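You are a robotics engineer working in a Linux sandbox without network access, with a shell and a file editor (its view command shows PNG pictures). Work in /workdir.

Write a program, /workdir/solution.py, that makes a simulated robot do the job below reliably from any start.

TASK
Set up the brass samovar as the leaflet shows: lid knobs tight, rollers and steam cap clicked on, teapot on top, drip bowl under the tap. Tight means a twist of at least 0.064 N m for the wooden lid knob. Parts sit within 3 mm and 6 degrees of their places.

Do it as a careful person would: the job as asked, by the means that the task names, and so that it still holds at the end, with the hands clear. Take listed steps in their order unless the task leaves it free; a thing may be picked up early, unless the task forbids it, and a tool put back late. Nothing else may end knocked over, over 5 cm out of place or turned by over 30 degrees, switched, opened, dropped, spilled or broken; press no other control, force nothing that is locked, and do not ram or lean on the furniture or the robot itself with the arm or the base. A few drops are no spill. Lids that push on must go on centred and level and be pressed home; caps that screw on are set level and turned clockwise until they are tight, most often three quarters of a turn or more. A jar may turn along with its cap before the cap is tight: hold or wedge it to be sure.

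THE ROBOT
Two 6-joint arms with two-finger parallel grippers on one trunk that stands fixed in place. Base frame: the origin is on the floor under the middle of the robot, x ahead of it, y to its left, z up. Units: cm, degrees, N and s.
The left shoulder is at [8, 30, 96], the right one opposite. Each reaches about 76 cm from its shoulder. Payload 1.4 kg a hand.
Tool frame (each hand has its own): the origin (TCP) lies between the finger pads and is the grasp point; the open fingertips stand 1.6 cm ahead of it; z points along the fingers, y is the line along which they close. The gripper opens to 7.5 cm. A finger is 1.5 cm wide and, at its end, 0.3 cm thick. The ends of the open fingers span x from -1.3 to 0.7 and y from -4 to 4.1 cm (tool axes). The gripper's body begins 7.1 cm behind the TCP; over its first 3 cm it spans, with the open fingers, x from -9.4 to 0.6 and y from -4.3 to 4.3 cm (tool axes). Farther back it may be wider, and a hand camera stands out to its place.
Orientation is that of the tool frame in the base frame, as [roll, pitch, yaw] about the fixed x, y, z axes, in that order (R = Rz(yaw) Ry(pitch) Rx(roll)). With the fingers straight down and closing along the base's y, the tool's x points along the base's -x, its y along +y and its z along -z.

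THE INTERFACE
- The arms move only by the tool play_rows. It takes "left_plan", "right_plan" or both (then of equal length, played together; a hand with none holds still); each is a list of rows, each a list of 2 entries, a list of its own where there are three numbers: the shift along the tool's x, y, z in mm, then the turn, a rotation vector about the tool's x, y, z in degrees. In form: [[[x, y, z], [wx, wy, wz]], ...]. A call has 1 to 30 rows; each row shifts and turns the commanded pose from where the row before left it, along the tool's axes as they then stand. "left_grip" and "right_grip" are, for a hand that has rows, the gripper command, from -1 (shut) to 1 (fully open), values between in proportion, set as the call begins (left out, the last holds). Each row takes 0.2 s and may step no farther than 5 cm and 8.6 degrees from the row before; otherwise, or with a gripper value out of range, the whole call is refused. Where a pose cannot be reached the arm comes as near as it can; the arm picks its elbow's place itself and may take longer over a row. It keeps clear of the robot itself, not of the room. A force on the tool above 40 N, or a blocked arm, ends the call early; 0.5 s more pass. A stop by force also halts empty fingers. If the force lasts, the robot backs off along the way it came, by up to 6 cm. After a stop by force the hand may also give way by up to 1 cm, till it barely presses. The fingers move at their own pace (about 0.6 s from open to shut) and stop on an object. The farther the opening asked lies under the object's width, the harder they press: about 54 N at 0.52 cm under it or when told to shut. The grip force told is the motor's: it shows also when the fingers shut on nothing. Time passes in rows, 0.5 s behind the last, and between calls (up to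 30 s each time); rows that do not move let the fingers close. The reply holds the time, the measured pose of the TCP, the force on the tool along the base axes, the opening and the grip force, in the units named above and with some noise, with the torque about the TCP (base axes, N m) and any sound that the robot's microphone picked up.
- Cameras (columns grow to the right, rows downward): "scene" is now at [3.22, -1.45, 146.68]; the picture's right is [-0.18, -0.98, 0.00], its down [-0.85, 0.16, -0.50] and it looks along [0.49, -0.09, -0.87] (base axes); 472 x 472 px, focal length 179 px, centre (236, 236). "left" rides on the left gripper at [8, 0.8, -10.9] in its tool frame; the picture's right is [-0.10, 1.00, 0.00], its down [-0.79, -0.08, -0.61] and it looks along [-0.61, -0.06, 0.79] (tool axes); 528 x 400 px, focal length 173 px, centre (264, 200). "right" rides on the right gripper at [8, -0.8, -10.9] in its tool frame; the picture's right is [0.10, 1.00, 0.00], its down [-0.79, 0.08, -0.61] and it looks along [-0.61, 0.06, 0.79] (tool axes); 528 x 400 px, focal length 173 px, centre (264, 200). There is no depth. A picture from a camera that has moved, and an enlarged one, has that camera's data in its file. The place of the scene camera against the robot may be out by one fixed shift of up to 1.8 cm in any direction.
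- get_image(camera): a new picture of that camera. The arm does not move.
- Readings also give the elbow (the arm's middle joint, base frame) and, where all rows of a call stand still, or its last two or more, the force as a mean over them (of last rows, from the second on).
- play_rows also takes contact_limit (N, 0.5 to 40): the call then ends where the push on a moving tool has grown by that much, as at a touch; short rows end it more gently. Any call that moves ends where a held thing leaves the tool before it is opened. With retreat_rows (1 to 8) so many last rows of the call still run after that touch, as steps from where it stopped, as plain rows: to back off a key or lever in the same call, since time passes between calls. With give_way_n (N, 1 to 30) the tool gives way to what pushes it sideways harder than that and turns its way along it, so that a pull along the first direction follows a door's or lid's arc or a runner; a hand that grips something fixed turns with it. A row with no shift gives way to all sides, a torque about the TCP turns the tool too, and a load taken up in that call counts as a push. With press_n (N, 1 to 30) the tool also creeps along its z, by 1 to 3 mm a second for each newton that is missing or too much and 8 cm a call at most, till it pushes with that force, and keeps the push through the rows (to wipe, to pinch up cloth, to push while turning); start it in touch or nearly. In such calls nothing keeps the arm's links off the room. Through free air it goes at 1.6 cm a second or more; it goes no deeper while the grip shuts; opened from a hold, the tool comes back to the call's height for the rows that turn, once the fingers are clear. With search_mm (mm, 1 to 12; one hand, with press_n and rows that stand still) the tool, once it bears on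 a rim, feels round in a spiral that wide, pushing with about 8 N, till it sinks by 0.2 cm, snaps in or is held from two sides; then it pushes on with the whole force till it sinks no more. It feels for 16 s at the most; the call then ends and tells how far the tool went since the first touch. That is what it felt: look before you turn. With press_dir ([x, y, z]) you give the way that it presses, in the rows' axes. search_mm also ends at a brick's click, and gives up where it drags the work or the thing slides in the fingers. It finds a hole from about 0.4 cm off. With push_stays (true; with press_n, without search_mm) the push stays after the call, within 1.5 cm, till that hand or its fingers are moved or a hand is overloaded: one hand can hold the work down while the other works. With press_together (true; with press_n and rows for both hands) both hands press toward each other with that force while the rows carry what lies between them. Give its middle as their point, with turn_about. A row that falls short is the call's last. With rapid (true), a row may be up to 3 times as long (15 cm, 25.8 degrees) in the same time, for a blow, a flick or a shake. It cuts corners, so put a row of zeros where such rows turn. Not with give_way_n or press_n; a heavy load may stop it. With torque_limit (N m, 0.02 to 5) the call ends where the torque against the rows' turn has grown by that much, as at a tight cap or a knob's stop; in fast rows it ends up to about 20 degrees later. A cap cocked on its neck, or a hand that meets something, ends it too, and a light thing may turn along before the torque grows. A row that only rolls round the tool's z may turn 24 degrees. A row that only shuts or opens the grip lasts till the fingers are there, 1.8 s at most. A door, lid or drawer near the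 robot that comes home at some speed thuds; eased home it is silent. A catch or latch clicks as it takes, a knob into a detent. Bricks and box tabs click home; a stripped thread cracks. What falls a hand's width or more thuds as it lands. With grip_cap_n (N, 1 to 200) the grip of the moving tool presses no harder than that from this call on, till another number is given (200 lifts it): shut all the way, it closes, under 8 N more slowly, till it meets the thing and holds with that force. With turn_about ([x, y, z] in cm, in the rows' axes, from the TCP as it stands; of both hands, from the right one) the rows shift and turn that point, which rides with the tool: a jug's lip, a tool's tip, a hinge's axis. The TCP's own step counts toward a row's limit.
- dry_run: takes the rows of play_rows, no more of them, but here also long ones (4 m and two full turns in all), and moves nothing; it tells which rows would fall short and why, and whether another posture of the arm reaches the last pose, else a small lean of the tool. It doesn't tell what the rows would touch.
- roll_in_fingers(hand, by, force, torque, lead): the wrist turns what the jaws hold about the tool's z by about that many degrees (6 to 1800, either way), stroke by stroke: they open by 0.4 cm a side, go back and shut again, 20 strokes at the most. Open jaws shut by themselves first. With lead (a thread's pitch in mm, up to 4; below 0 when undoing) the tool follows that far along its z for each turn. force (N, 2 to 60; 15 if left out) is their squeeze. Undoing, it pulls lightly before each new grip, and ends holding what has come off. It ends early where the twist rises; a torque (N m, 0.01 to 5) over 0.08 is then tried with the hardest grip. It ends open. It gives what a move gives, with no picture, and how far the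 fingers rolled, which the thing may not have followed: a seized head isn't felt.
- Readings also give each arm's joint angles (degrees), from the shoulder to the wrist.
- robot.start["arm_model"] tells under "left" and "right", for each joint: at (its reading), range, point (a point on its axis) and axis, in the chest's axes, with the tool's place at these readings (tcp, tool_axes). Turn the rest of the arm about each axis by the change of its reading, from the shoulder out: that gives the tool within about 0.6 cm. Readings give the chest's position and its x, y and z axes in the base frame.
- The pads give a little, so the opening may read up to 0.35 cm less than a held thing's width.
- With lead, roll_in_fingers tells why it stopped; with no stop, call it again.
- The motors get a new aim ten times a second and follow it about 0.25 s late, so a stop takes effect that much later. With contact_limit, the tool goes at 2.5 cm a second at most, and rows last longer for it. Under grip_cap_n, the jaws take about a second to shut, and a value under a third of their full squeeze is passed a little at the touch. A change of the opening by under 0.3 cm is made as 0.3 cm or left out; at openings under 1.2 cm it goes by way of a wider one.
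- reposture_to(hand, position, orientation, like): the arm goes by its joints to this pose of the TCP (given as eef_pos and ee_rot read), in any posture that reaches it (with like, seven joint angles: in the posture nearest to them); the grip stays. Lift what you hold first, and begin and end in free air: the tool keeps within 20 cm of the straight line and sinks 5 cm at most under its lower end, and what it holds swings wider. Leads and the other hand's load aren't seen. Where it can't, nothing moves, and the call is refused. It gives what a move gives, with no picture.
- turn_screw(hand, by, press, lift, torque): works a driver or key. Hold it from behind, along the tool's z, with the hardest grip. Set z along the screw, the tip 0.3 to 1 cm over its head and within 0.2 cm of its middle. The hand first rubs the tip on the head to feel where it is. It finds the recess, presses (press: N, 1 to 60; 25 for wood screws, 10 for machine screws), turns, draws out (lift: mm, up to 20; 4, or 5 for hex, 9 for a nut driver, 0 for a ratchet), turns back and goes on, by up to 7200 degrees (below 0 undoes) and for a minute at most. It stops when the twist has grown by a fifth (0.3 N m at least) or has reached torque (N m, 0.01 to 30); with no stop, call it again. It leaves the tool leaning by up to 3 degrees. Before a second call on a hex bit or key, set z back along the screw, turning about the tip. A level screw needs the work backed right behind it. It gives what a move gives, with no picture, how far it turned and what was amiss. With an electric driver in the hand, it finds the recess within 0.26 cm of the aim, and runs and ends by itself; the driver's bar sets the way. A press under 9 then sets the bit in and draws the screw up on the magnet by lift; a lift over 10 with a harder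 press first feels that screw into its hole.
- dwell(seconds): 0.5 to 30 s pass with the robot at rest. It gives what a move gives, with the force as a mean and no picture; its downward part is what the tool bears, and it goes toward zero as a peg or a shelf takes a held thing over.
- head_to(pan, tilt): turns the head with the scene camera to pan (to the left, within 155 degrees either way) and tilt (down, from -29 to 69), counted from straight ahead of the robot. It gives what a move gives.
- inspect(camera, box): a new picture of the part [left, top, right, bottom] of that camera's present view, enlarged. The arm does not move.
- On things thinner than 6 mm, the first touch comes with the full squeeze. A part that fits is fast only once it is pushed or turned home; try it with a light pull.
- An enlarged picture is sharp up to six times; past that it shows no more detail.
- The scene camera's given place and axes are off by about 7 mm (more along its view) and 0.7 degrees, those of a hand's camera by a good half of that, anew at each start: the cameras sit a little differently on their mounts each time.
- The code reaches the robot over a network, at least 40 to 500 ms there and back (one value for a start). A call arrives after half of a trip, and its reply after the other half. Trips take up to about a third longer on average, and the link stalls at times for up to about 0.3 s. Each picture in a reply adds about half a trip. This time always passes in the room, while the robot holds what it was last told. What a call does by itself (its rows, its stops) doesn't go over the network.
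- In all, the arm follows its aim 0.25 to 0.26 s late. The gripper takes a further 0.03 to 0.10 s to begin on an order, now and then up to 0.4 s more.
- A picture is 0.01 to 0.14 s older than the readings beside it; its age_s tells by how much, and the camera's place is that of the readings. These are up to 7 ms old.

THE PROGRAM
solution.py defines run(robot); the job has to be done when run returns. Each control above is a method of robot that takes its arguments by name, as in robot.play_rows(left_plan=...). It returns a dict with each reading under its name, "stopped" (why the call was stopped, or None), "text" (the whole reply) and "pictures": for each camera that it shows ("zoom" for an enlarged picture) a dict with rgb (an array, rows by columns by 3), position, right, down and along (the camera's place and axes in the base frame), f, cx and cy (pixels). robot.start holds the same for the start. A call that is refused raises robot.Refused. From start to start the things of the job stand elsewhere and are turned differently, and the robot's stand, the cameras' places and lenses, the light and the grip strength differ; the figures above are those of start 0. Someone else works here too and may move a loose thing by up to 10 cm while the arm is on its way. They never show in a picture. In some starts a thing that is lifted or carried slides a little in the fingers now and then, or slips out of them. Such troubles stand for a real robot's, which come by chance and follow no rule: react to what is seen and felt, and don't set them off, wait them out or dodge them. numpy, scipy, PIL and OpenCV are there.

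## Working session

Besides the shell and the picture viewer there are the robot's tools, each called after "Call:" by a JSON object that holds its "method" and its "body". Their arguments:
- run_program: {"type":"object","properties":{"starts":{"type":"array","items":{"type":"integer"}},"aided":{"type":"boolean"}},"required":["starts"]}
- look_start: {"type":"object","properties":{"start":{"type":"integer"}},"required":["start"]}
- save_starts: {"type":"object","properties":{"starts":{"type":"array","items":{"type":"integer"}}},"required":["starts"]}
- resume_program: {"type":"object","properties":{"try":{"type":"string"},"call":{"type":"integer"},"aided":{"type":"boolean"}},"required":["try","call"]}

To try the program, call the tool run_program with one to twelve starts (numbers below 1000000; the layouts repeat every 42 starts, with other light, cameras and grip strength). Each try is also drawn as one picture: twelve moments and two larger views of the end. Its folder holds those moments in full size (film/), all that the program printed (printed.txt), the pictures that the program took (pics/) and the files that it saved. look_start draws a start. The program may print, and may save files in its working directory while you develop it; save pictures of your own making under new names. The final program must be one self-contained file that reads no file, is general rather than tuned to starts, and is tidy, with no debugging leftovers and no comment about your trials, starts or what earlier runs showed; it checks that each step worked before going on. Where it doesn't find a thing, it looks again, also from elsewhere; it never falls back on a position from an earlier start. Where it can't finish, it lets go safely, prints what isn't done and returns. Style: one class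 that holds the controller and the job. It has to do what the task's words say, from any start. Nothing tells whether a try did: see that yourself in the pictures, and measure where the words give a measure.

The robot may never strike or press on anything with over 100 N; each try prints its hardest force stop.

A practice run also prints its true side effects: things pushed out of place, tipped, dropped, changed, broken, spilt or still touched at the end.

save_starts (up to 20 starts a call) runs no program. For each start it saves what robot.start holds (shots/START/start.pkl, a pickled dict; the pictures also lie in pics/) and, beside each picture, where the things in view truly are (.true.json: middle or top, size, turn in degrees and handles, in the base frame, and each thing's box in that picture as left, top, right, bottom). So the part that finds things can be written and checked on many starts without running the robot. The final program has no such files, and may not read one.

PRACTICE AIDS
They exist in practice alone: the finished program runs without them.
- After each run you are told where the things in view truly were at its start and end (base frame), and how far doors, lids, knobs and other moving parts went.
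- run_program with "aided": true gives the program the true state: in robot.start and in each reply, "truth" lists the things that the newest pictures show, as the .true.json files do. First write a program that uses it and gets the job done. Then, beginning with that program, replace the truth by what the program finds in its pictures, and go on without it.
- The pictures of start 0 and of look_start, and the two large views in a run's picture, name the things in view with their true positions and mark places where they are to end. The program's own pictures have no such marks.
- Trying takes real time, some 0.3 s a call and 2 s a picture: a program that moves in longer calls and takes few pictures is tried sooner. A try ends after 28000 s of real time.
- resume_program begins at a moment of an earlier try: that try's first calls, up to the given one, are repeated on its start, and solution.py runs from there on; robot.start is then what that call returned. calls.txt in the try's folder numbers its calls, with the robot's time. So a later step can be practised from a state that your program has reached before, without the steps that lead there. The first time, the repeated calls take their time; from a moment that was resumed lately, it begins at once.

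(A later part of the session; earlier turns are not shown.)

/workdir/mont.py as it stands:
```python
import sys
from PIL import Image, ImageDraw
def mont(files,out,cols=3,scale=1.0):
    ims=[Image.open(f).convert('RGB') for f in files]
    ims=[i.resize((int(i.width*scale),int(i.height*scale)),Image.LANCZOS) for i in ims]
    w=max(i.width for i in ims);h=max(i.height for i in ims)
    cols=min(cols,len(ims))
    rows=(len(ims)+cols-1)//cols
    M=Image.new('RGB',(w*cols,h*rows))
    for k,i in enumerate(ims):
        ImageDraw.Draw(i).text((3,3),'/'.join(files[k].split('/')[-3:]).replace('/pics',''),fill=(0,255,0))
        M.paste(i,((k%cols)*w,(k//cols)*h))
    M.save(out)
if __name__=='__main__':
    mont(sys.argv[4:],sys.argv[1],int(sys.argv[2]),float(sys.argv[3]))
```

Call:
{"method": "run_program", "body": {"starts": [0]}}

```text
start 0: the program crashed; ended at 27 s after 31 calls; force stops 0; side effects: none; picture: runs/004_start0/film.png
truly, at the start (base frame, cm): brass charcoal samovar middle [53.0, -8.0, 84.3], turned -90.0 degrees; brass ring lid middle [50.0, 13.3, 76.2], turned 20.0 degrees; brass tap key middle [62.8, 25.3, 77.0], turned -145.0 degrees; flue cap middle [53.9, -28.4, 76.2], turned 178.0 degrees; brass crown middle [42.7, -30.0, 78.0], turned 178.0 degrees; little blue teapot middle [46.1, -52.2, 77.5], turned -25.0 degrees; little teapot lid middle [37.2, -19.4, 75.9], turned -63.0 degrees; brass drip bowl middle [53.6, -36.2, 76.5], turned 178.0 degrees; wooden lid knob middle [54.7, 30.2, 76.2], turned 116.0 degrees; wooden handle roller middle [43.7, 24.7, 75.8], turned 90.0 degrees; wooden lid knob middle [35.8, 32.0, 75.2], turned -167.0 degrees; wooden handle roller middle [53.5, 24.7, 75.8], turned 90.0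 degrees; small steam cap middle [50.0, -23.1, 75.7], turned 178.0 degrees; striped cutting board middle [48.5, 19.5, 75.3], turned 0.0 degrees; dark green enamel board middle [47.9, -34.8, 74.5], turned 178.0 degrees
truly, at the end (base frame, cm): brass charcoal samovar middle [53.0, -8.0, 84.3], turned -90.0 degrees; brass ring lid middle [50.0, 13.3, 76.2], turned 20.0 degrees; brass tap key middle [62.8, 25.3, 77.0], turned -145.0 degrees; flue cap middle [53.9, -28.4, 76.2], turned 178.0 degrees; brass crown middle [42.7, -30.0, 78.0], turned 178.0 degrees; little blue teapot middle [46.1, -52.2, 77.5], turned -25.0 degrees; little teapot lid middle [37.2, -19.4, 75.9], turned -63.0 degrees; brass drip bowl middle [53.6, -36.2, 76.5], turned 178.0 degrees; wooden lid knob middle [54.7, 30.2, 76.2], turned 116.0 degrees; wooden handle roller middle [43.7, 24.7, 75.8], turned 90.0 degrees; wooden lid knob middle [35.8, 32.0, 75.2], turned -167.0 degrees; wooden handle roller middle [53.5, 24.7, 75.8], turned 90.0 degrees; small steam cap middle [50.0, -23.1, 75.7], turned 178.0 degrees; striped cutting board middle [48.5, 19.5, 75.3], turned 0.0 degrees; dark green enamel board middle [47.9, -34.8, 74.5], turned 178.0 degrees; samovar leaflet middle [76.4, 20.0, 87.3], turned -90.0 degrees
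9.4, 0.4, 179.8] [0.8, -0.5, 1.2] None []
0.85 6.5 [38.19, 30.42, 98.99] [179.4, 0.0, 179.8] [-3.1, 0.1, -1.7] None []
0.67 7.4 [38.2, 30.42, 98.99] [179.4, 0.0, 179.8] [-3.1, 0.2, -1.1] None []
0.52 8.3 [38.2, 30.42, 99.0] [179.4, 0.0, 179.8] [-3.0, -0.4, -1.3] None []
0.54 9.3 [38.21, 30.39, 99.0] [179.4, 0.0, 179.7] [-2.5, 0.3, -1.9] None []
0.57 10.2 [38.22, 30.34, 99.0] [179.4, 0.0, 179.7] [-1.7, 0.1, -1.5] None []
0.53 11.1 [38.22, 30.18, 99.01] [179.4, 0.1, 179.5] [-2.5, 0.1, -0.3] None []
0.52 12.1 [38.23, 30.14, 99.01] [179.4, 0.1, 179.5] [-2.1, 0.5, -1.2] None []
0.65 13.0 [38.24, 30.02, 99.0] [179.4, 0.0, 179.5] [-4.3, 0.6, -2.0] None []
0.52 13.9 [38.36, 29.89, 98.99] [179.4, 0.1, 179.5] [-0.7, 0.0, 0.1] None []
0.49 14.8 [38.34, 29.81, 98.99] [179.4, 0.1, 179.5] [-4.2, 0.6, -1.1] None []
0.51 15.7 [38.36, 29.67, 98.98] [179.4, 0.1, 179.5] [-1.2, 0.1, -0.2] None []
0.52 16.6 [38.36, 29.67, 98.99] [179.4, 0.1, 179.5] [-2.6, 0.9, -0.7] None []
0.55 17.6 [38.45, 29.68, 99.1] [179.4, 0.3, 179.5] [-3.2, 0.0, -0.9] None []
0.71 18.5 [38.53, 29.68, 99.21] [179.4, 0.6, 179.5] [-2.8, 0.5, -1.5] None []
0.51 19.4 [38.61, 29.7, 99.3] [179.4, 0.8, 179.5] [-3.2, 1.1, -1.8] None []
0.49 20.3 [38.67, 29.67, 99.4] [179.4, 0.9, 179.5] [-2.7, 0.3, -1.8] None []
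0.5 21.3 [38.71, 29.67, 99.51] [179.4, 1.0, 179.5] [-2.4, 0.3, -2.0] None []
0.51 22.2 [38.68, 29.66, 99.58] [179.4, 0.9, 179.5] [-2.3, 0.4, -2.1] None []
0.51 23.1 [38.73, 29.65, 99.78] [179.4, 1.0, 179.5] [-2.9, -0.2, -0.9] None []
1.07 24.8 [38.75, 29.64, 99.79] [179.4, 1.1, 179.5] [-2.9, 0.7, -0.6] None []
0.58 None None None None None ['left']
left hand would fall short: row 1 (row 1: joint 4 at its end (1 is at the shoulder); short by 29.4 cm and 0.0 degrees; no clear posture reaches the last pose from here) dict_keys(['stopped', 'text', 'left hand would fall short', 'pictures'])
0.73 26.7 [38.76, 29.64, 99.79] [179.4, 1.1, 179.5] [-2.0, -0.1, -1.2] None []
Traceback (most recent call last):
  File "solution.py", line 24, in run
    t0=time.time(); r = robot.head_to(pan=0,tilt=55); show(r,t0); print({k:v for k,v in r['pictures']['scene'].items() if k!='rgb'})
                                                                                        ~~~~~~~~~~~~~^^^^^^^^^
KeyError: 'scene'
```

```bash
cd /workdir && head -50 runs/004_start0/printed.txt | cut -c1-200; python3 mont.py tmp/a.png 2 1.6 runs/004_start0/pics/00[1-4]_zoom.png
```

```text
/workdir/runs/004_start0 ['.link', 'solution.py', 'printed.txt', 'pics'] True 3.13.15 (main, Aug  5 2026, 12:25:43) [GCC 15.3.0] 2
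4.12.0 1.16.1 2.3.5
0.64 None None None None None ['zoom']
0.48 None None None None None ['zoom']
0.48 None None None None None ['zoom']
0.47 None None None None None ['zoom']
0.59 2.2 [30.69, 30.31, 102.75] [179.4, 0.4, 179.8] [-1.2, -0.3, -0.6] None []
time_s: 2.2
left_eef_pos: [30.69, 30.31, 102.75]
left_ee_rot: [179.4, 0.4, 179.8]
left_contact_force: [-1.2, -0.3, -0.6]
left_mean force: [0.21, -0.1, 0.16]
left_torque: [-0.03, 0.02, 0.01]
left_grip_width: 7.5
left_finger_force: 0.0
left_joint angles: [-0.3, 4.5, 0.0, 89.0, 86.0, 90.6, -0.5]
left_elbow: [10.08, 29.99, 122.27]
right_eef_pos: [22.11, -49.67, 102.66]
right_ee_rot: [-179.3, -0.1, 179.6]
right_contact_force: [-0.8, -0.1, -0.9]
right_mean force: [0.39, 0.03, -0.28]
right_torque: [0.01, 0.03, 0.01]
right_grip_width: 7.5
right_finger_force: 0.0
right_joint angles: [-43.5, 3.1, 0.0, 90.8, 85.7, 90.6, -43.1]
right_elbow: [8.51, -32.39, 122.4]
left joints allow a turn about the tool's z of: [120.0, -120.0]
chest position: [-0.0, 0.0, 96.0]
chest axes: [[1.0, 0.0, 0.0], [0.0, 1.0, 0.0], [0.0, 0.0, 1.0]]
head pan, tilt: [-10.5, 60.1]
0.53 3.1 [30.69, 30.31, 102.75] [179.4, 0.4, 179.8] [0.5, 0.6, 0.1] None []
0.51 4.0 [30.69, 30.31, 102.75] [179.4, 0.4, 179.8] [0.8, 0.3, -0.5] None []
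0.51 4.9 [30.69, 30.31, 102.75] [179.4, 0.4, 179.8] [0.8, -0.5, 1.2] None []
0.85 6.5 [38.19, 30.42, 98.99] [179.4, 0.0, 179.8] [-3.1, 0.1, -1.7] None []
0.67 7.4 [38.2, 30.42, 98.99] [179.4, 0.0, 179.8] [-3.1, 0.2, -1.1] None []
0.52 8.3 [38.2, 30.42, 99.0] [179.4, 0.0, 179.8] [-3.0, -0.4, -1.3] None []
0.54 9.3 [38.21, 30.39, 99.0] [179.4, 0.0, 179.7] [-2.5, 0.3, -1.9] None []
0.57 10.2 [38.22, 30.34, 99.0] [179.4, 0.0, 179.7] [-1.7, 0.1, -1.5] None []
0.53 11.1 [38.22, 30.18, 99.01] [179.4, 0.1, 179.5] [-2.5, 0.1, -0.3] None []
0.52 12.1 [38.23, 30.14, 99.01] [179.4, 0.1, 179.5] [-2.1, 0.5, -1.2] None []
0.65 13.0 [38.24, 30.02, 99.0] [179.4, 0.0, 179.5] [-4.3, 0.6, -2.0] None []
0.52 13.9 [38.36, 29.89, 98.99] [179.4, 0.1, 179.5] [-0.7, 0.0, 0.1] None []
0.49 14.8 [38.34, 29.81, 98.99] [179.4, 0.1, 179.5] [-4.2, 0.6, -1.1] None []
0.51 15.7 [38.36, 29.67, 98.98] [179.4, 0.1, 179.5] [-1.2, 0.1, -0.2] None []
0.52 16.6 [38.36, 29.67, 98.99] [179.4, 0.1, 179.5] [-2.6, 0.9, -0.7] None []
0.55 17.6 [38.45, 29.68, 99.1] [179.4, 0.3, 179.5] [-3.2, 0.0, -0.9] None []
0.71 18.5 [38.53, 29.68, 99.21] [179.4, 0.6, 179.5] [-2.8, 0.5, -1.5] None []
0.51 19.4 [38.61, 29.7, 99.3] [179.4, 0.8, 179.5] [-3.2, 1.1, -1.8] None []
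0.49 20.3 [38.67, 29.67, 99.4] [179.4, 0.9, 179.5] [-2.7, 0.3, -1.8] None []
0.5 21.3 [38.71, 29.67, 99.51] [179.4, 1.0, 179.5] [-2.4, 0.3, -2.0] None []
```

View /workdir/tmp/a.png

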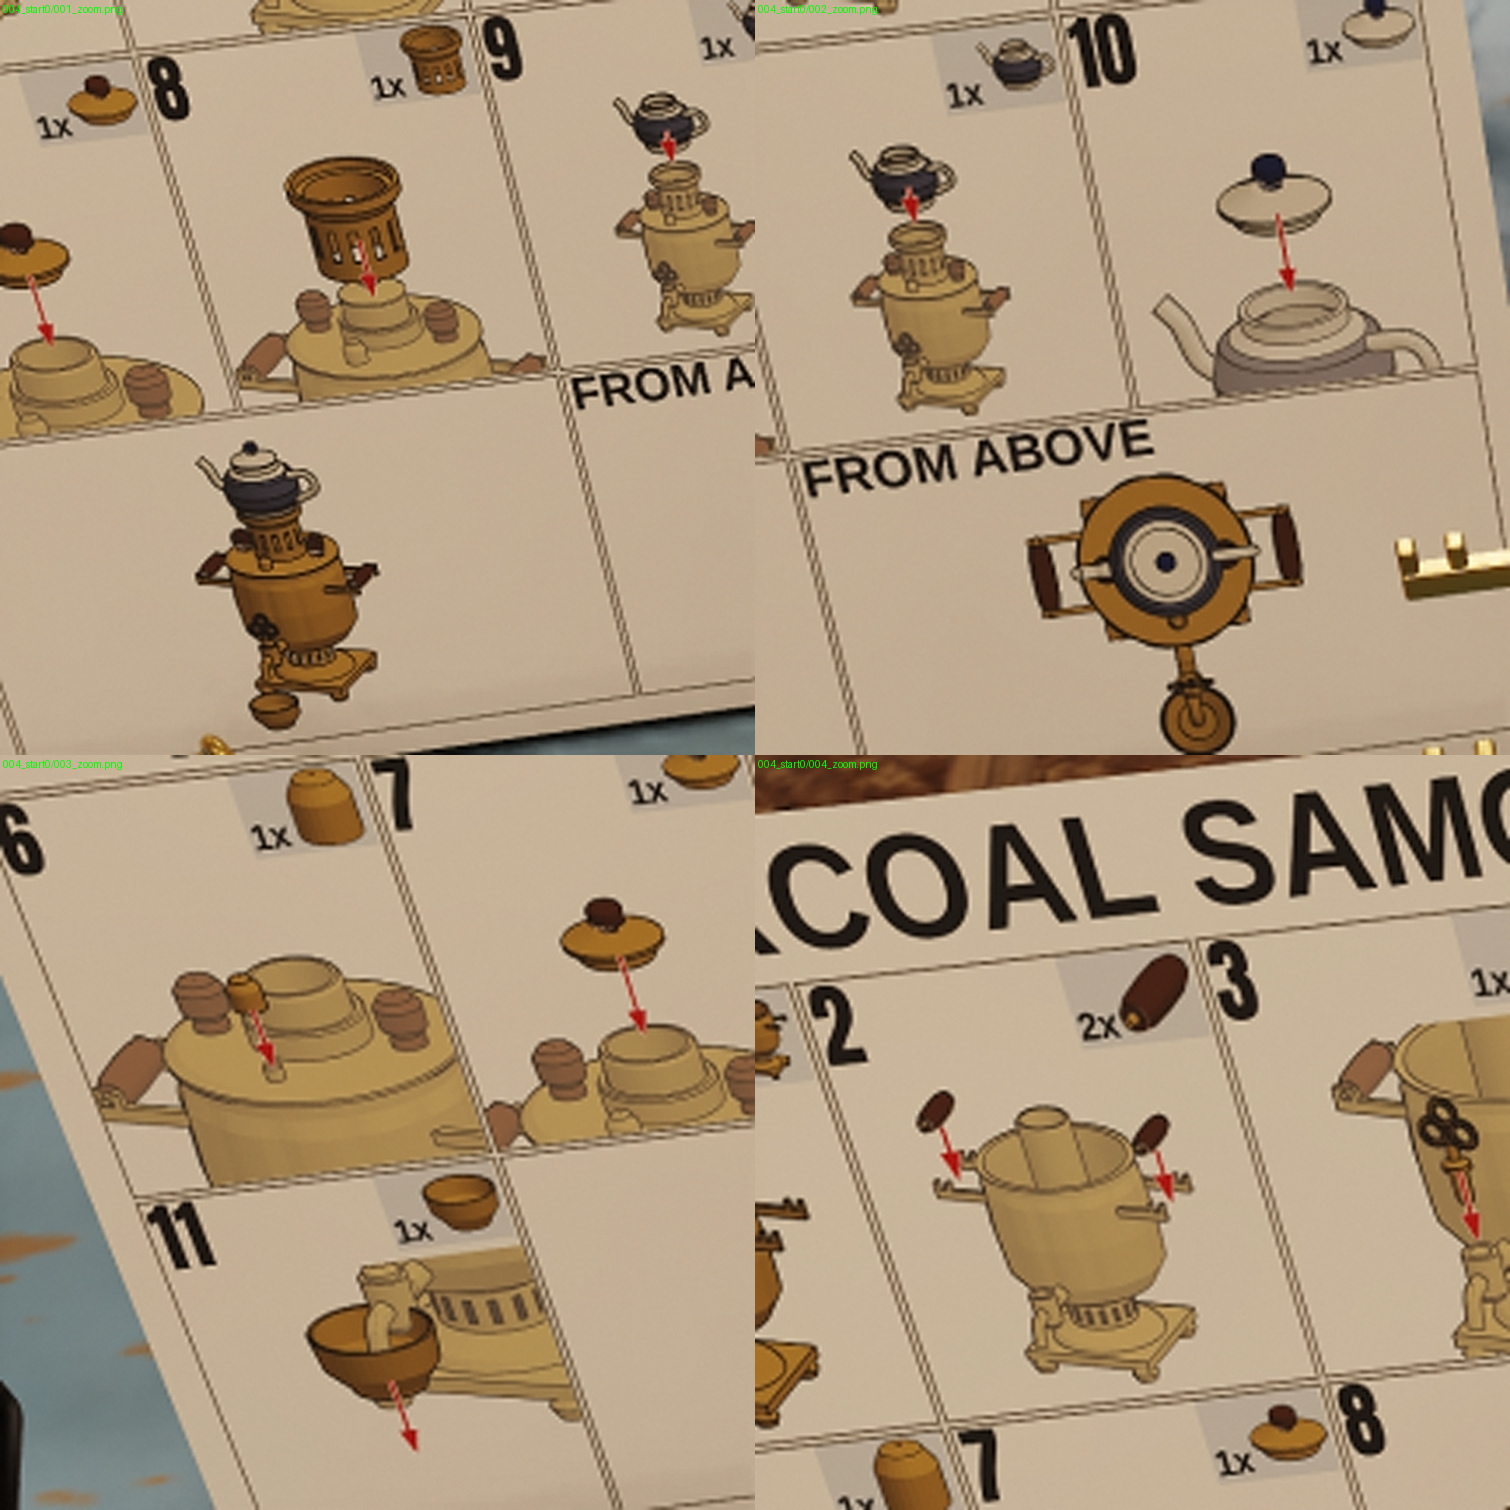

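```bash
cd /workdir
cat > kin0.py <<'EOF'
import pickle, numpy as np
from scipy.spatial.transform import Rotation as Rot
np.set_printoptions(precision=3,suppress=True)
for s in (0,3,7):
  st=pickle.load(open(f'shots/{s}/start.pkl','rb'))
  print(st['chest position'],st['head pan, tilt'],{c:st['pictures'][c]['f'] for c in st['pictures']},st['pictures']['scene']['position'])
  for h in ('left','right'):
    m=st['arm_model'][h]
    at=np.array(m['at']);P=np.array(m['point']);A=np.array(m['axis'])
    tcp=np.array(m['tcp']);R=np.array(m['tool_axes']).T
    ref=np.array([0,0,0,90,0,90,0.])
    for j in (6,5,4,3,1,0):
        r=Rot.from_rotvec(A[j]/np.linalg.norm(A[j])*np.radians(ref[j]-at[j])).as_matrix()
        tcp=P[j]+r@(tcp-P[j]);R=r@R
        for k in range(j+1,7): P[k]=P[j]+r@(P[k]-P[j]);A[k]=r@A[k]
    print(h,at,m['range'] if s==0 else '');
    if s==0: print(np.c_[P,A])
    print(tcp,R.ravel())
    Rt=Rot.from_euler('xyz',st[h+'_ee_rot'],degrees=True).as_matrix();p=st['pictures'][h]
    print(' cam',Rt.T@(p['position']-st[h+'_eef_pos']),Rt.T@p['right'],Rt.T@p['along'])
EOF
python3 kin0.py
```

```text
[-0.0, 0.0, 96.0] [-10.5, 60.1] {'scene': 179.0, 'right': 173.4, 'left': 173.4} [  3.22  -1.45 146.68]
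left [-0.23  4.5   0.   89.03 86.05 90.58 -0.47] [[-148.0, 173.0], [-88.0, 118.0], [0.0, 0.0], [2.0, 175.0], [-88.0, 88.0], [2.0, 178.0], [-118.0, 118.0]]
[[ 6.    30.    -4.09   0.     0.    -1.   ]
 [ 8.    30.002  0.    -0.     1.     0.   ]
 [ 8.    30.002  0.     0.     0.     0.   ]
 [ 7.999 29.993 26.401 -0.     1.     0.   ]
 [32.496 29.994 32.401 -0.     1.     0.   ]
 [39.895 29.998 36.357  0.     0.     1.   ]
 [43.426 29.999 32.401 -1.    -0.     0.   ]]
[56.526 30.009 28.005] [-0. -0.  1. -0.  1.  0. -1. -0. -0.]
 cam [  8.046   0.816 -10.928] [-0.097  0.995 -0.001] [-0.61  -0.059  0.79 ]
right [-43.51   3.08   0.    90.79  85.7   90.61 -43.14] [[-148.0, 173.0], [-88.0, 118.0], [0.0, 0.0], [2.0, 175.0], [-88.0, 88.0], [2.0, 178.0], [-118.0, 118.0]]
[[  6.    -30.     -4.09    0.      0.      1.   ]
 [  8.002 -30.003   0.      0.      1.      0.   ]
 [  8.002 -30.003   0.      0.      0.      0.   ]
 [  7.998 -29.997  26.398   0.      1.      0.   ]
 [ 32.498 -29.999  32.395   0.      1.      0.   ]
 [ 39.898 -29.998  36.35   -0.      0.     -1.   ]
 [ 43.429 -30.007  32.397   1.     -0.     -0.   ]]
[ 56.528 -30.008  28.002] [ 0.  0.  1.  0.  1. -0. -1.  0. -0.]
 cam [  7.994  -0.839 -10.927] [0.099 0.995 0.   ] [-0.61  0.06  0.79]
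[0.01, -0.0, 95.99] [-1.3, 61.3] {'scene': 208.9, 'right': 173.4, 'left': 173.4} [  3.17  -0.18 146.51]
left [39.51  7.94  0.   84.77 86.71 89.17 39.16] 
[56.535 29.994 27.989] [-0. -0.  1. -0.  1.  0. -1. -0. -0.]
 cam [  7.996   0.813 -10.942] [-0.097  0.995  0.   ] [-0.609 -0.059  0.791]
right [25.07  6.33  0.   86.7  86.38 89.29 24.97] 
[ 56.528 -29.995  28.007] [ 0.  0.  1. -0.  1. -0. -1. -0.  0.]
 cam [  8.054  -0.785 -10.912] [0.097 0.995 0.   ] [-0.609  0.059  0.791]
[0.01, -0.0, 96.01] [-10.1, 65.0] {'scene': 209.9, 'right': 173.4, 'left': 173.4} [  2.47  -1.25 146.04]
left [ 0.38  4.56  0.   88.97 86.09 90.67 -0.45] 
[56.531 30.006 28.002] [-0. -0.  1. -0.  1.  0. -1. -0. -0.]
 cam [  8.024   0.801 -10.947] [-0.098  0.995  0.001] [-0.609 -0.06   0.791]
right [ 4.38 -1.14  0.   94.69 86.2  89.4   4.32] 
[ 56.532 -30.008  28.002] [-0.  0.  1. -0.  1. -0. -1. -0. -0.]
 cam [  8.034  -0.822 -10.907] [0.098 0.995 0.   ] [-0.61   0.06   0.791]
```

```bash
cd /workdir && cat > lib.py <<'EOF'
import numpy as np, pickle, cv2
from scipy.spatial.transform import Rotation as Rot
np.set_printoptions(precision=2,suppress=True,linewidth=160)
def unit(v):
    v=np.asarray(v,float); return v/np.linalg.norm(v)
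def rot(axis,deg): return Rot.from_rotvec(unit(axis)*np.radians(deg)).as_matrix()
def rv(R): return np.degrees(Rot.from_matrix(R).as_rotvec())
def vr(v): return Rot.from_rotvec(np.radians(v)).as_matrix()
X,Y,Z=np.eye(3)
def pose(p=(0,0,0),R=None):
    T=np.eye(4);T[:3,3]=p
    if R is not None:T[:3,:3]=R
    return T
inv=np.linalg.inv
DOWN=np.diag([-1.,1,-1])
def hand_rot(az,tilt,spin=0):
    return rot(Z,az)@rot(Y,-tilt)@DOWN@rot(Z,spin)
R0=np.array([[0,0,1.],[0,1,0],[-1,0,0]])
SG={'left':1,'right':-1}
LO=np.array([-148,-88,2,-88,2,-118.]);HI=np.array([173,118,175,88,178,118.])
def fk(h,q,links=False):
    s=SG[h]
    T=pose((6,30*s,96),rot(Z,-s*q[0]));L=[T]
    T=T@pose((2,0,0),rot(Y,q[1]));L.append(T)
    T=T@pose((0,0,26.4),rot(Y,q[2]-90));L.append(T)
    T=T@pose((24.5,0,6),rot(Y,q[3]));L.append(T)
    T=T@pose((7.4,0,0),rot(Z,s*(q[4]-90)));L.append(T)
    T=T@pose((0,0,0),rot(X,-s*q[5]));L.append(T)
    T=T@pose((16.63,0,-4.4),R0)
    return (T,L) if links else T
def ik(h,T):
    s=SG[h];R=T[:3,:3]
    W=T[:3,3]-R@[4.4,0,16.63]-[6,30*s,96]
    a=np.degrees(np.arctan2(W[1],W[0]))
    M=rot(Z,-a)@R@R0.T
    p=np.degrees(np.arctan2(-M[2,0],M[0,0]));y=np.degrees(np.arcsin(np.clip(M[1,0],-1,1)))
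    r=np.degrees(np.arctan2(-M[1,2],M[1,1]))
    u=np.hypot(W[0],W[1])-2-7.4*np.cos(np.radians(p));v=W[2]+7.4*np.sin(np.radians(p))
    l1,l2=26.4,np.hypot(24.5,6);d=np.hypot(u,v)
    c=(l1*l1+d*d-l2*l2)/(2*l1*d)
    if abs(c)>1:return None
    q2=90-np.degrees(np.arctan2(v,u)+np.arccos(c))
    fu,fv=u-l1*np.sin(np.radians(q2)),v-l1*np.cos(np.radians(q2))
    fp=np.degrees(np.arctan2(6,24.5)-np.arctan2(fv,fu))
    return np.array([-s*a,q2,fp-q2+90,p-fp,90+s*y,-s*r])
def margin(h,T):
    q=ik(h,T)
    if q is None:return -99
    return min((q-LO).min(),(HI-q).min(),q[2]-14)
class Dev:
    def __init__(s,robot):
        s.robot=robot;s.r=robot.start;s.n=0;s.log=[]
        s.cmd={h:s.tool(h) for h in SG}
    def tool(s,h): return pose(s.r[h+'_eef_pos'],Rot.from_euler('xyz',s.r[h+'_ee_rot'],degrees=True).as_matrix())
    def q(s,h): return np.delete(s.r[h+'_joint angles'],2)
    def play(s,h,poses,**kw):
        rows=[];c=s.cmd[h]
        for T in poses:
            D=inv(c)@T;rows.append([(D[:3,3]*10).tolist(),rv(D[:3,:3]).tolist()]);c=T
        if 'grip' in kw: kw[h+'_grip']=kw.pop('grip')
        for i in range(0,len(rows),30):
            s.r=s.robot.play_rows(**{h+'_plan':rows[i:i+30]},**kw)
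            if s.r['stopped']:
                print('STOP',s.r['stopped']);s.cmd[h]=s.tool(h);return s.r
        s.cmd[h]=c
        return s.r
    def line(s,A,B,step=2.5,turn=6):
        w=rv(A[:3,:3].T@B[:3,:3]);d=B[:3,3]-A[:3,3]
        n=max(1,int(np.ceil(1.5*max(np.linalg.norm(d)/step,np.linalg.norm(w)/turn))))
        t=np.arange(1,n+1)/n;t=t*t*(3-2*t)
        return [pose(A[:3,3]+d*k,A[:3,:3]@vr(w*k)) for k in t]
    def go(s,h,T,**kw):
        P=s.line(s.cmd[h],T)
        m=min(margin(h,p) for p in P)
        if m<0: print('UNREACHABLE',h,T[:3,3],m);return None
        return s.play(h,P,**kw)
    def goj(s,h,T,**kw):
        a,b=ik(h,s.cmd[h]),ik(h,T)
        if b is None or margin(h,T)<0: print('UNREACHABLE',h,T[:3,3]);return None
        n=int(np.abs(a-b).max()/2.5)+3;t=np.arange(1,n+1)/n;t=t*t*(3-2*t)
        return s.play(h,[fk(h,a+(b-a)*k) for k in t],**kw)
    def settle(s,h,T,n=2):
        for _ in range(n):
            M=s.tool(h);C=s.cmd[h]
            s.play(h,s.line(C,pose(C[:3,3]+T[:3,3]-M[:3,3],T[:3,:3]@M[:3,:3].T@C[:3,:3])))
    def keep(s,p,cam,tag):
        p=dict(p);p['cam']=cam;p['tag']=tag;p['read']={k:v for k,v in s.r.items() if k not in('pictures','text','arm_model')}
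        p['cmd']=dict(s.cmd)
        pickle.dump(p,open(f'{s.n:03d}_{tag}.pkl','wb'));s.n+=1
        return p
    def pic(s,cam,tag=''):
        return s.keep(s.robot.get_image(camera=cam)['pictures'][cam],cam,tag)
    def zoom(s,full,pt,size,tag=''):
        d=np.asarray(pt)-full['position'];z=d@full['along']
        u=full['cx']+full['f']*(d@full['right'])/z;v=full['cy']+full['f']*(d@full['down'])/z
        H,W=full['rgb'].shape[:2];hh=min(H/2,max(size/2*full['f']/z,H/12));hw=hh*W/H
        u=np.clip(u,hw,W-hw);v=np.clip(v,hh,H-hh)
        r=s.robot.inspect(camera=full['cam'],box=[int(u-hw),int(v-hh),int(u+hw),int(v+hh)])
        return s.keep(r['pictures']['zoom'],full['cam'],tag)
def cam_in_tool(h):
    s=SG[h];r=unit([-.098*s,.995,0]);a=unit([-.61,-.06*s,.79]);a=unit(a-r*(a@r))
    return pose((8.02,.81*s,-10.92),np.c_[r,np.cross(a,r),a])
EOF
python3 - <<'EOF'
from lib import *
st=pickle.load(open('shots/0/start.pkl','rb'))
for h in SG:
    q=np.delete(st['arm_model'][h]['at'],2);T=fk(h,q);print(T[:3,3],st[h+'_eef_pos'],ik(h,T),q)
    q=np.array([20,30,60,40,60,35.]);print(ik(h,fk(h,q)))
print('min tilt for radial distance d, height z')
for z in (76,83,90,94,98,102,106):
    row=[]
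    for d in range(25,75,3):
        ok=[t for t in range(-30,100) if margin('right',pose((6+d,-30,z),hand_rot(0,t)))>4]
        row.append(f'{d}:{min(ok) if ok else None}')
    print(z,' '.join(row))
EOF
```

```text
[ 30.67  30.3  102.74] [30.69, 30.29, 102.75] [-0.23  4.5  89.03 86.05 90.58 -0.47] [-0.23  4.5  89.03 86.05 90.58 -0.47]
[20. 30. 60. 40. 60. 35.]
[ 22.11 -49.69 102.67] [22.1, -49.68, 102.66] [-43.51   3.08  90.79  85.7   90.61 -43.14] [-43.51   3.08  90.79  85.7   90.61 -43.14]
[20. 30. 60. 40. 60. 35.]
min tilt for radial distance d, height z
76 25:-30 28:-30 31:-30 34:-30 37:-25 40:-19 43:-13 46:-7 49:0 52:8 55:15 58:22 61:29 64:36 67:44 70:53 73:65
83 25:-30 28:-30 31:-30 34:-25 37:-20 40:-14 43:-9 46:-3 49:3 52:10 55:17 58:24 61:31 64:38 67:46 70:54 73:64
90 25:-28 28:-24 31:-20 34:-15 37:-11 40:-7 43:-2 46:3 49:9 52:15 55:22 58:28 61:35 64:42 67:49 70:57 73:66
94 25:-19 28:-16 31:-12 34:-9 37:-5 40:-1 43:3 46:8 49:13 52:19 55:26 58:32 61:38 64:45 67:52 70:60 73:68
98 25:-9 28:-7 31:-4 34:-2 37:1 40:5 43:9 46:13 49:18 52:24 55:30 58:36 61:42 64:49 67:56 70:63 73:72
102 25:1 28:2 31:4 34:6 37:8 40:11 43:15 46:18 49:23 52:29 55:35 58:41 61:47 64:53 67:60 70:67 73:76
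106 25:11 28:11 31:12 34:14 37:16 40:18 43:21 46:25 49:29 52:35 55:40 58:46 61:52 64:58 67:64 70:72 73:80
```

```bash
cd /workdir && cat > solution.py <<'EOF'
import sys; sys.path.insert(0,'/workdir')
from lib import *
def run(robot):
    d=Dev(robot)
    d.pic('left','open'); 
    d.goj('left',pose((36,2,108),hand_rot(-75,70)),grip=0)
    d.goj('right',pose((22,-30,108),hand_rot(35,60)))
    d.r=robot.head_to(pan=10,tilt=55)
    f=d.pic('scene','g');d.zoom(f,(34,10,110),40,'g')
    f=d.pic('right','g');d.zoom(f,(34,8,110),30,'g');d.zoom(f,(36,3,108),14,'g')
    d.goj('left',pose((30,0,106),hand_rot(-70,80,60)),grip=1)
    f=d.pic('scene','g');d.zoom(f,(28,8,108),30,'g');d.zoom(f,(30,2,106),14,'g')
    f=d.pic('right','g');d.zoom(f,(28,8,108),30,'g');d.zoom(f,(30,2,106),14,'g')
    d.goj('left',pose((30,0,106),hand_rot(-70,80,-90)),grip=-1)
    f=d.pic('scene','g');d.zoom(f,(28,8,108),30,'g');d.zoom(f,(30,2,106),14,'g')
    f=d.pic('left','shut');d.zoom(f,d.tool('left')[:3,3],8,'shut')
    print(d.r['text'])
EOF
```

```text
(no output)
```

Call:
{"method": "run_program", "body": {"starts": [0], "aided": true}}

```text
start 0: the program ran to its end; ended at 34 s after 24 calls; force stops 0; side effects: none; picture: runs/005_start0/film.png
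truly, at the start (base frame, cm): brass charcoal samovar middle [53.0, -8.0, 84.3], turned -90.0 degrees; brass ring lid middle [50.0, 13.3, 76.2], turned 20.0 degrees; brass tap key middle [62.8, 25.3, 77.0], turned -145.0 degrees; flue cap middle [53.9, -28.4, 76.2], turned 178.0 degrees; brass crown middle [42.7, -30.0, 78.0], turned 178.0 degrees; little blue teapot middle [46.1, -52.2, 77.5], turned -25.0 degrees; little teapot lid middle [37.2, -19.4, 75.9], turned -63.0 degrees; brass drip bowl middle [53.6, -36.2, 76.5], turned 178.0 degrees; wooden lid knob middle [54.7, 30.2, 76.2], turned 116.0 degrees; wooden handle roller middle [43.7, 24.7, 75.8], turned 90.0 degrees; wooden lid knob middle [35.8, 32.0, 75.2], turned -167.0 degrees; wooden handle roller middle [53.5, 24.7, 75.8], turned 90.0 degrees; small steam cap middle [50.0, -23.1, 75.7], turned 178.0 degrees; striped cutting board middle [48.5, 19.5, 75.3], turned 0.0 degrees; dark green enamel board middle [47.9, -34.8, 74.5], turned 178.0 degrees
truly, at the end (base frame, cm): brass charcoal samovar middle [53.0, -8.0, 84.3], turned -90.0 degrees; brass ring lid middle [50.0, 13.3, 76.2], turned 20.0 degrees; brass tap key middle [62.8, 25.3, 77.0], turned -145.0 degrees; flue cap middle [53.9, -28.4, 76.2], turned 178.0 degrees; brass crown middle [42.7, -30.0, 78.0], turned 178.0 degrees; little blue teapot middle [46.1, -52.2, 77.5], turned -25.0 degrees; little teapot lid middle [37.2, -19.4, 75.9], turned -63.0 degrees; brass drip bowl middle [53.6, -36.2, 76.5], turned 178.0 degrees; wooden lid knob middle [54.7, 30.2, 76.2], turned 116.0 degrees; wooden handle roller middle [43.7, 24.7, 75.8], turned 90.0 degrees; wooden handle roller middle [53.5, 24.7, 75.8], turned 90.0 degrees; small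 steam cap middle [50.0, -23.1, 75.7], turned 178.0 degrees; striped cutting board middle [48.5, 19.5, 75.3], turned 0.0 degrees; dark green enamel board middle [47.9, -34.8, 74.5], turned 178.0 degrees
UNREACHABLE right [ 22. -30. 108.]
time_s: 32.4
left_eef_pos: [29.71, 0.08, 105.69]
left_ee_rot: [-100.5, 0.4, -160.1]
left_contact_force: [-1.8, 0.1, 0.3]
left_torque: [0.02, -0.04, 0.03]
left_grip_width: 0.0
left_finger_force: 41.3
left_joint angles: [30.4, -13.1, 0.0, 143.3, -26.8, 51.2, 81.0]
left_elbow: [2.6, 32.01, 121.69]
right_eef_pos: [22.11, -49.68, 102.66]
right_ee_rot: [-179.3, -0.1, 179.6]
right_contact_force: [-0.5, 0.6, -0.1]
right_torque: [0.0, -0.02, -0.04]
right_grip_width: 7.5
right_finger_force: 0.0
right_joint angles: [-43.5, 3.1, 0.0, 90.8, 85.7, 90.6, -43.1]
right_elbow: [8.51, -32.39, 122.4]
left joints allow a turn about the tool's z of: [200.0, -30.0]
chest position: [-0.0, 0.0, 96.0]
chest axes: [[1.0, 0.0, 0.0], [0.0, 1.0, 0.0], [0.0, 0.0, 1.0]]
head pan, tilt: [10.0, 55.1]
```

```bash
cd /workdir && ls runs/005_start0/pics/*.png | xargs -n1 basename | tr '\n' ' '; P=runs/005_start0/pics; python3 mont.py tmp/a.png 3 1.2 $P/001_left.png $P/003_zoom.png $P/008_zoom.png $P/009_zoom.png $P/014_zoom.png  $P/015_zoom.png $P/016_left.png $P/017_zoom.png $P/005_zoom.png
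```

```text
000_left.png 000_right.png 000_scene.png 001_left.png 006_scene.png 007_zoom.png 008_right.png 009_zoom.png 010_zoom.png 013_scene.png 014_zoom.png 015_zoom.png 016_right.png 017_zoom.png 018_zoom.png 024_scene.png 025_zoom.png 026_zoom.png 027_left.png 028_zoom.png Traceback (most recent call last):
  File "/workdir/mont.py", line 15, in <module>
    mont(sys.argv[4:],sys.argv[1],int(sys.argv[2]),float(sys.argv[3]))
    ~~~~^^^^^^^^^^^^^^^^^^^^^^^^^^^^^^^^^^^^^^^^^^^^^^^^^^^^^^^^^^^^^^
  File "/workdir/mont.py", line 4, in mont
    ims=[Image.open(f).convert('RGB') for f in files]
         ~~~~~~~~~~^^^
    fp = builtins.open(filename, "rb")
FileNotFoundError: [Errno 2] No such file or directory: 'runs/005_start0/pics/003_zoom.png'
```

View /workdir/tmp/a.png

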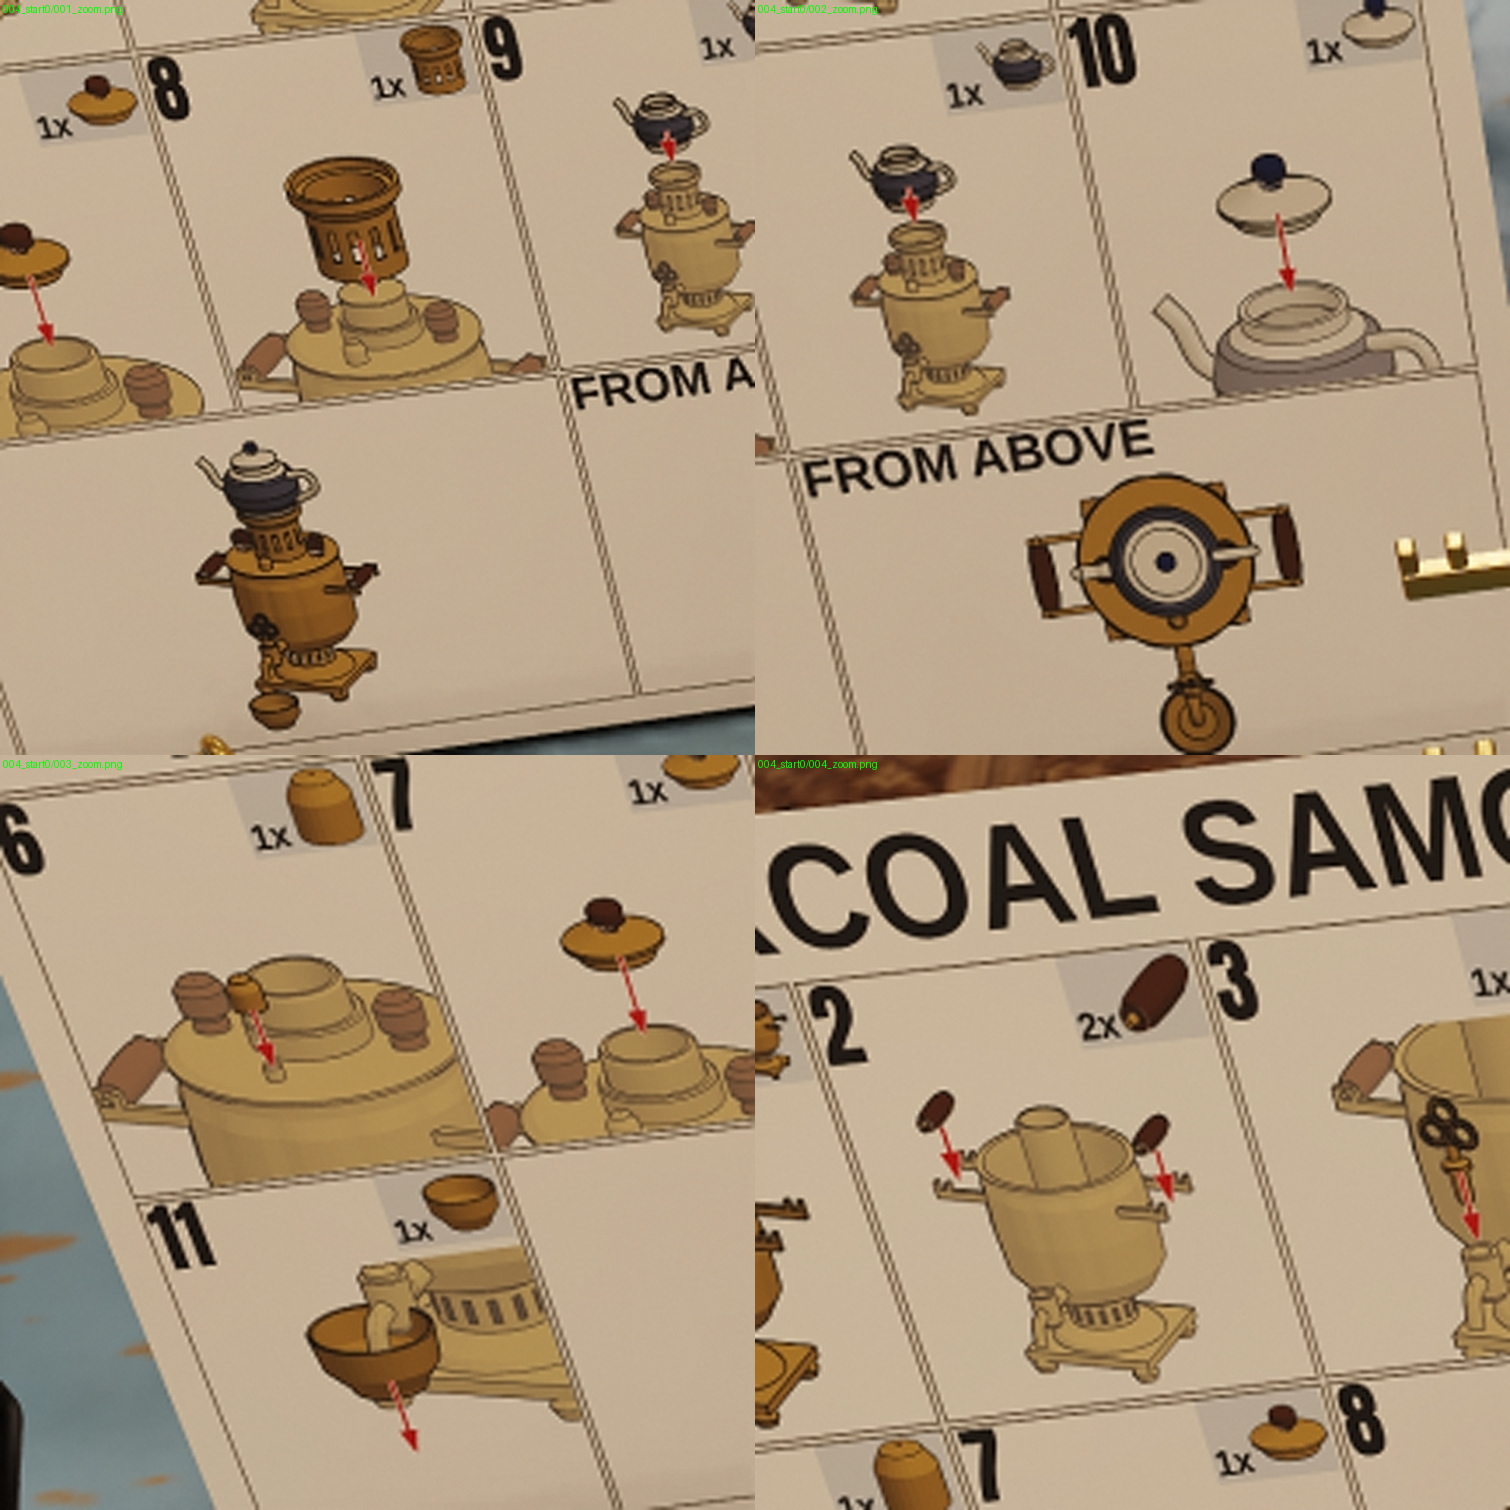

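```bash
cd /workdir && P=runs/005_start0/pics; python3 mont.py tmp/a.png 3 1.1 $P/001_left.png $P/027_left.png $P/028_zoom.png $P/007_zoom.png $P/014_zoom.png  $P/015_zoom.png $P/025_zoom.png $P/026_zoom.png $P/017_zoom.png
```

```text
(no output)
```

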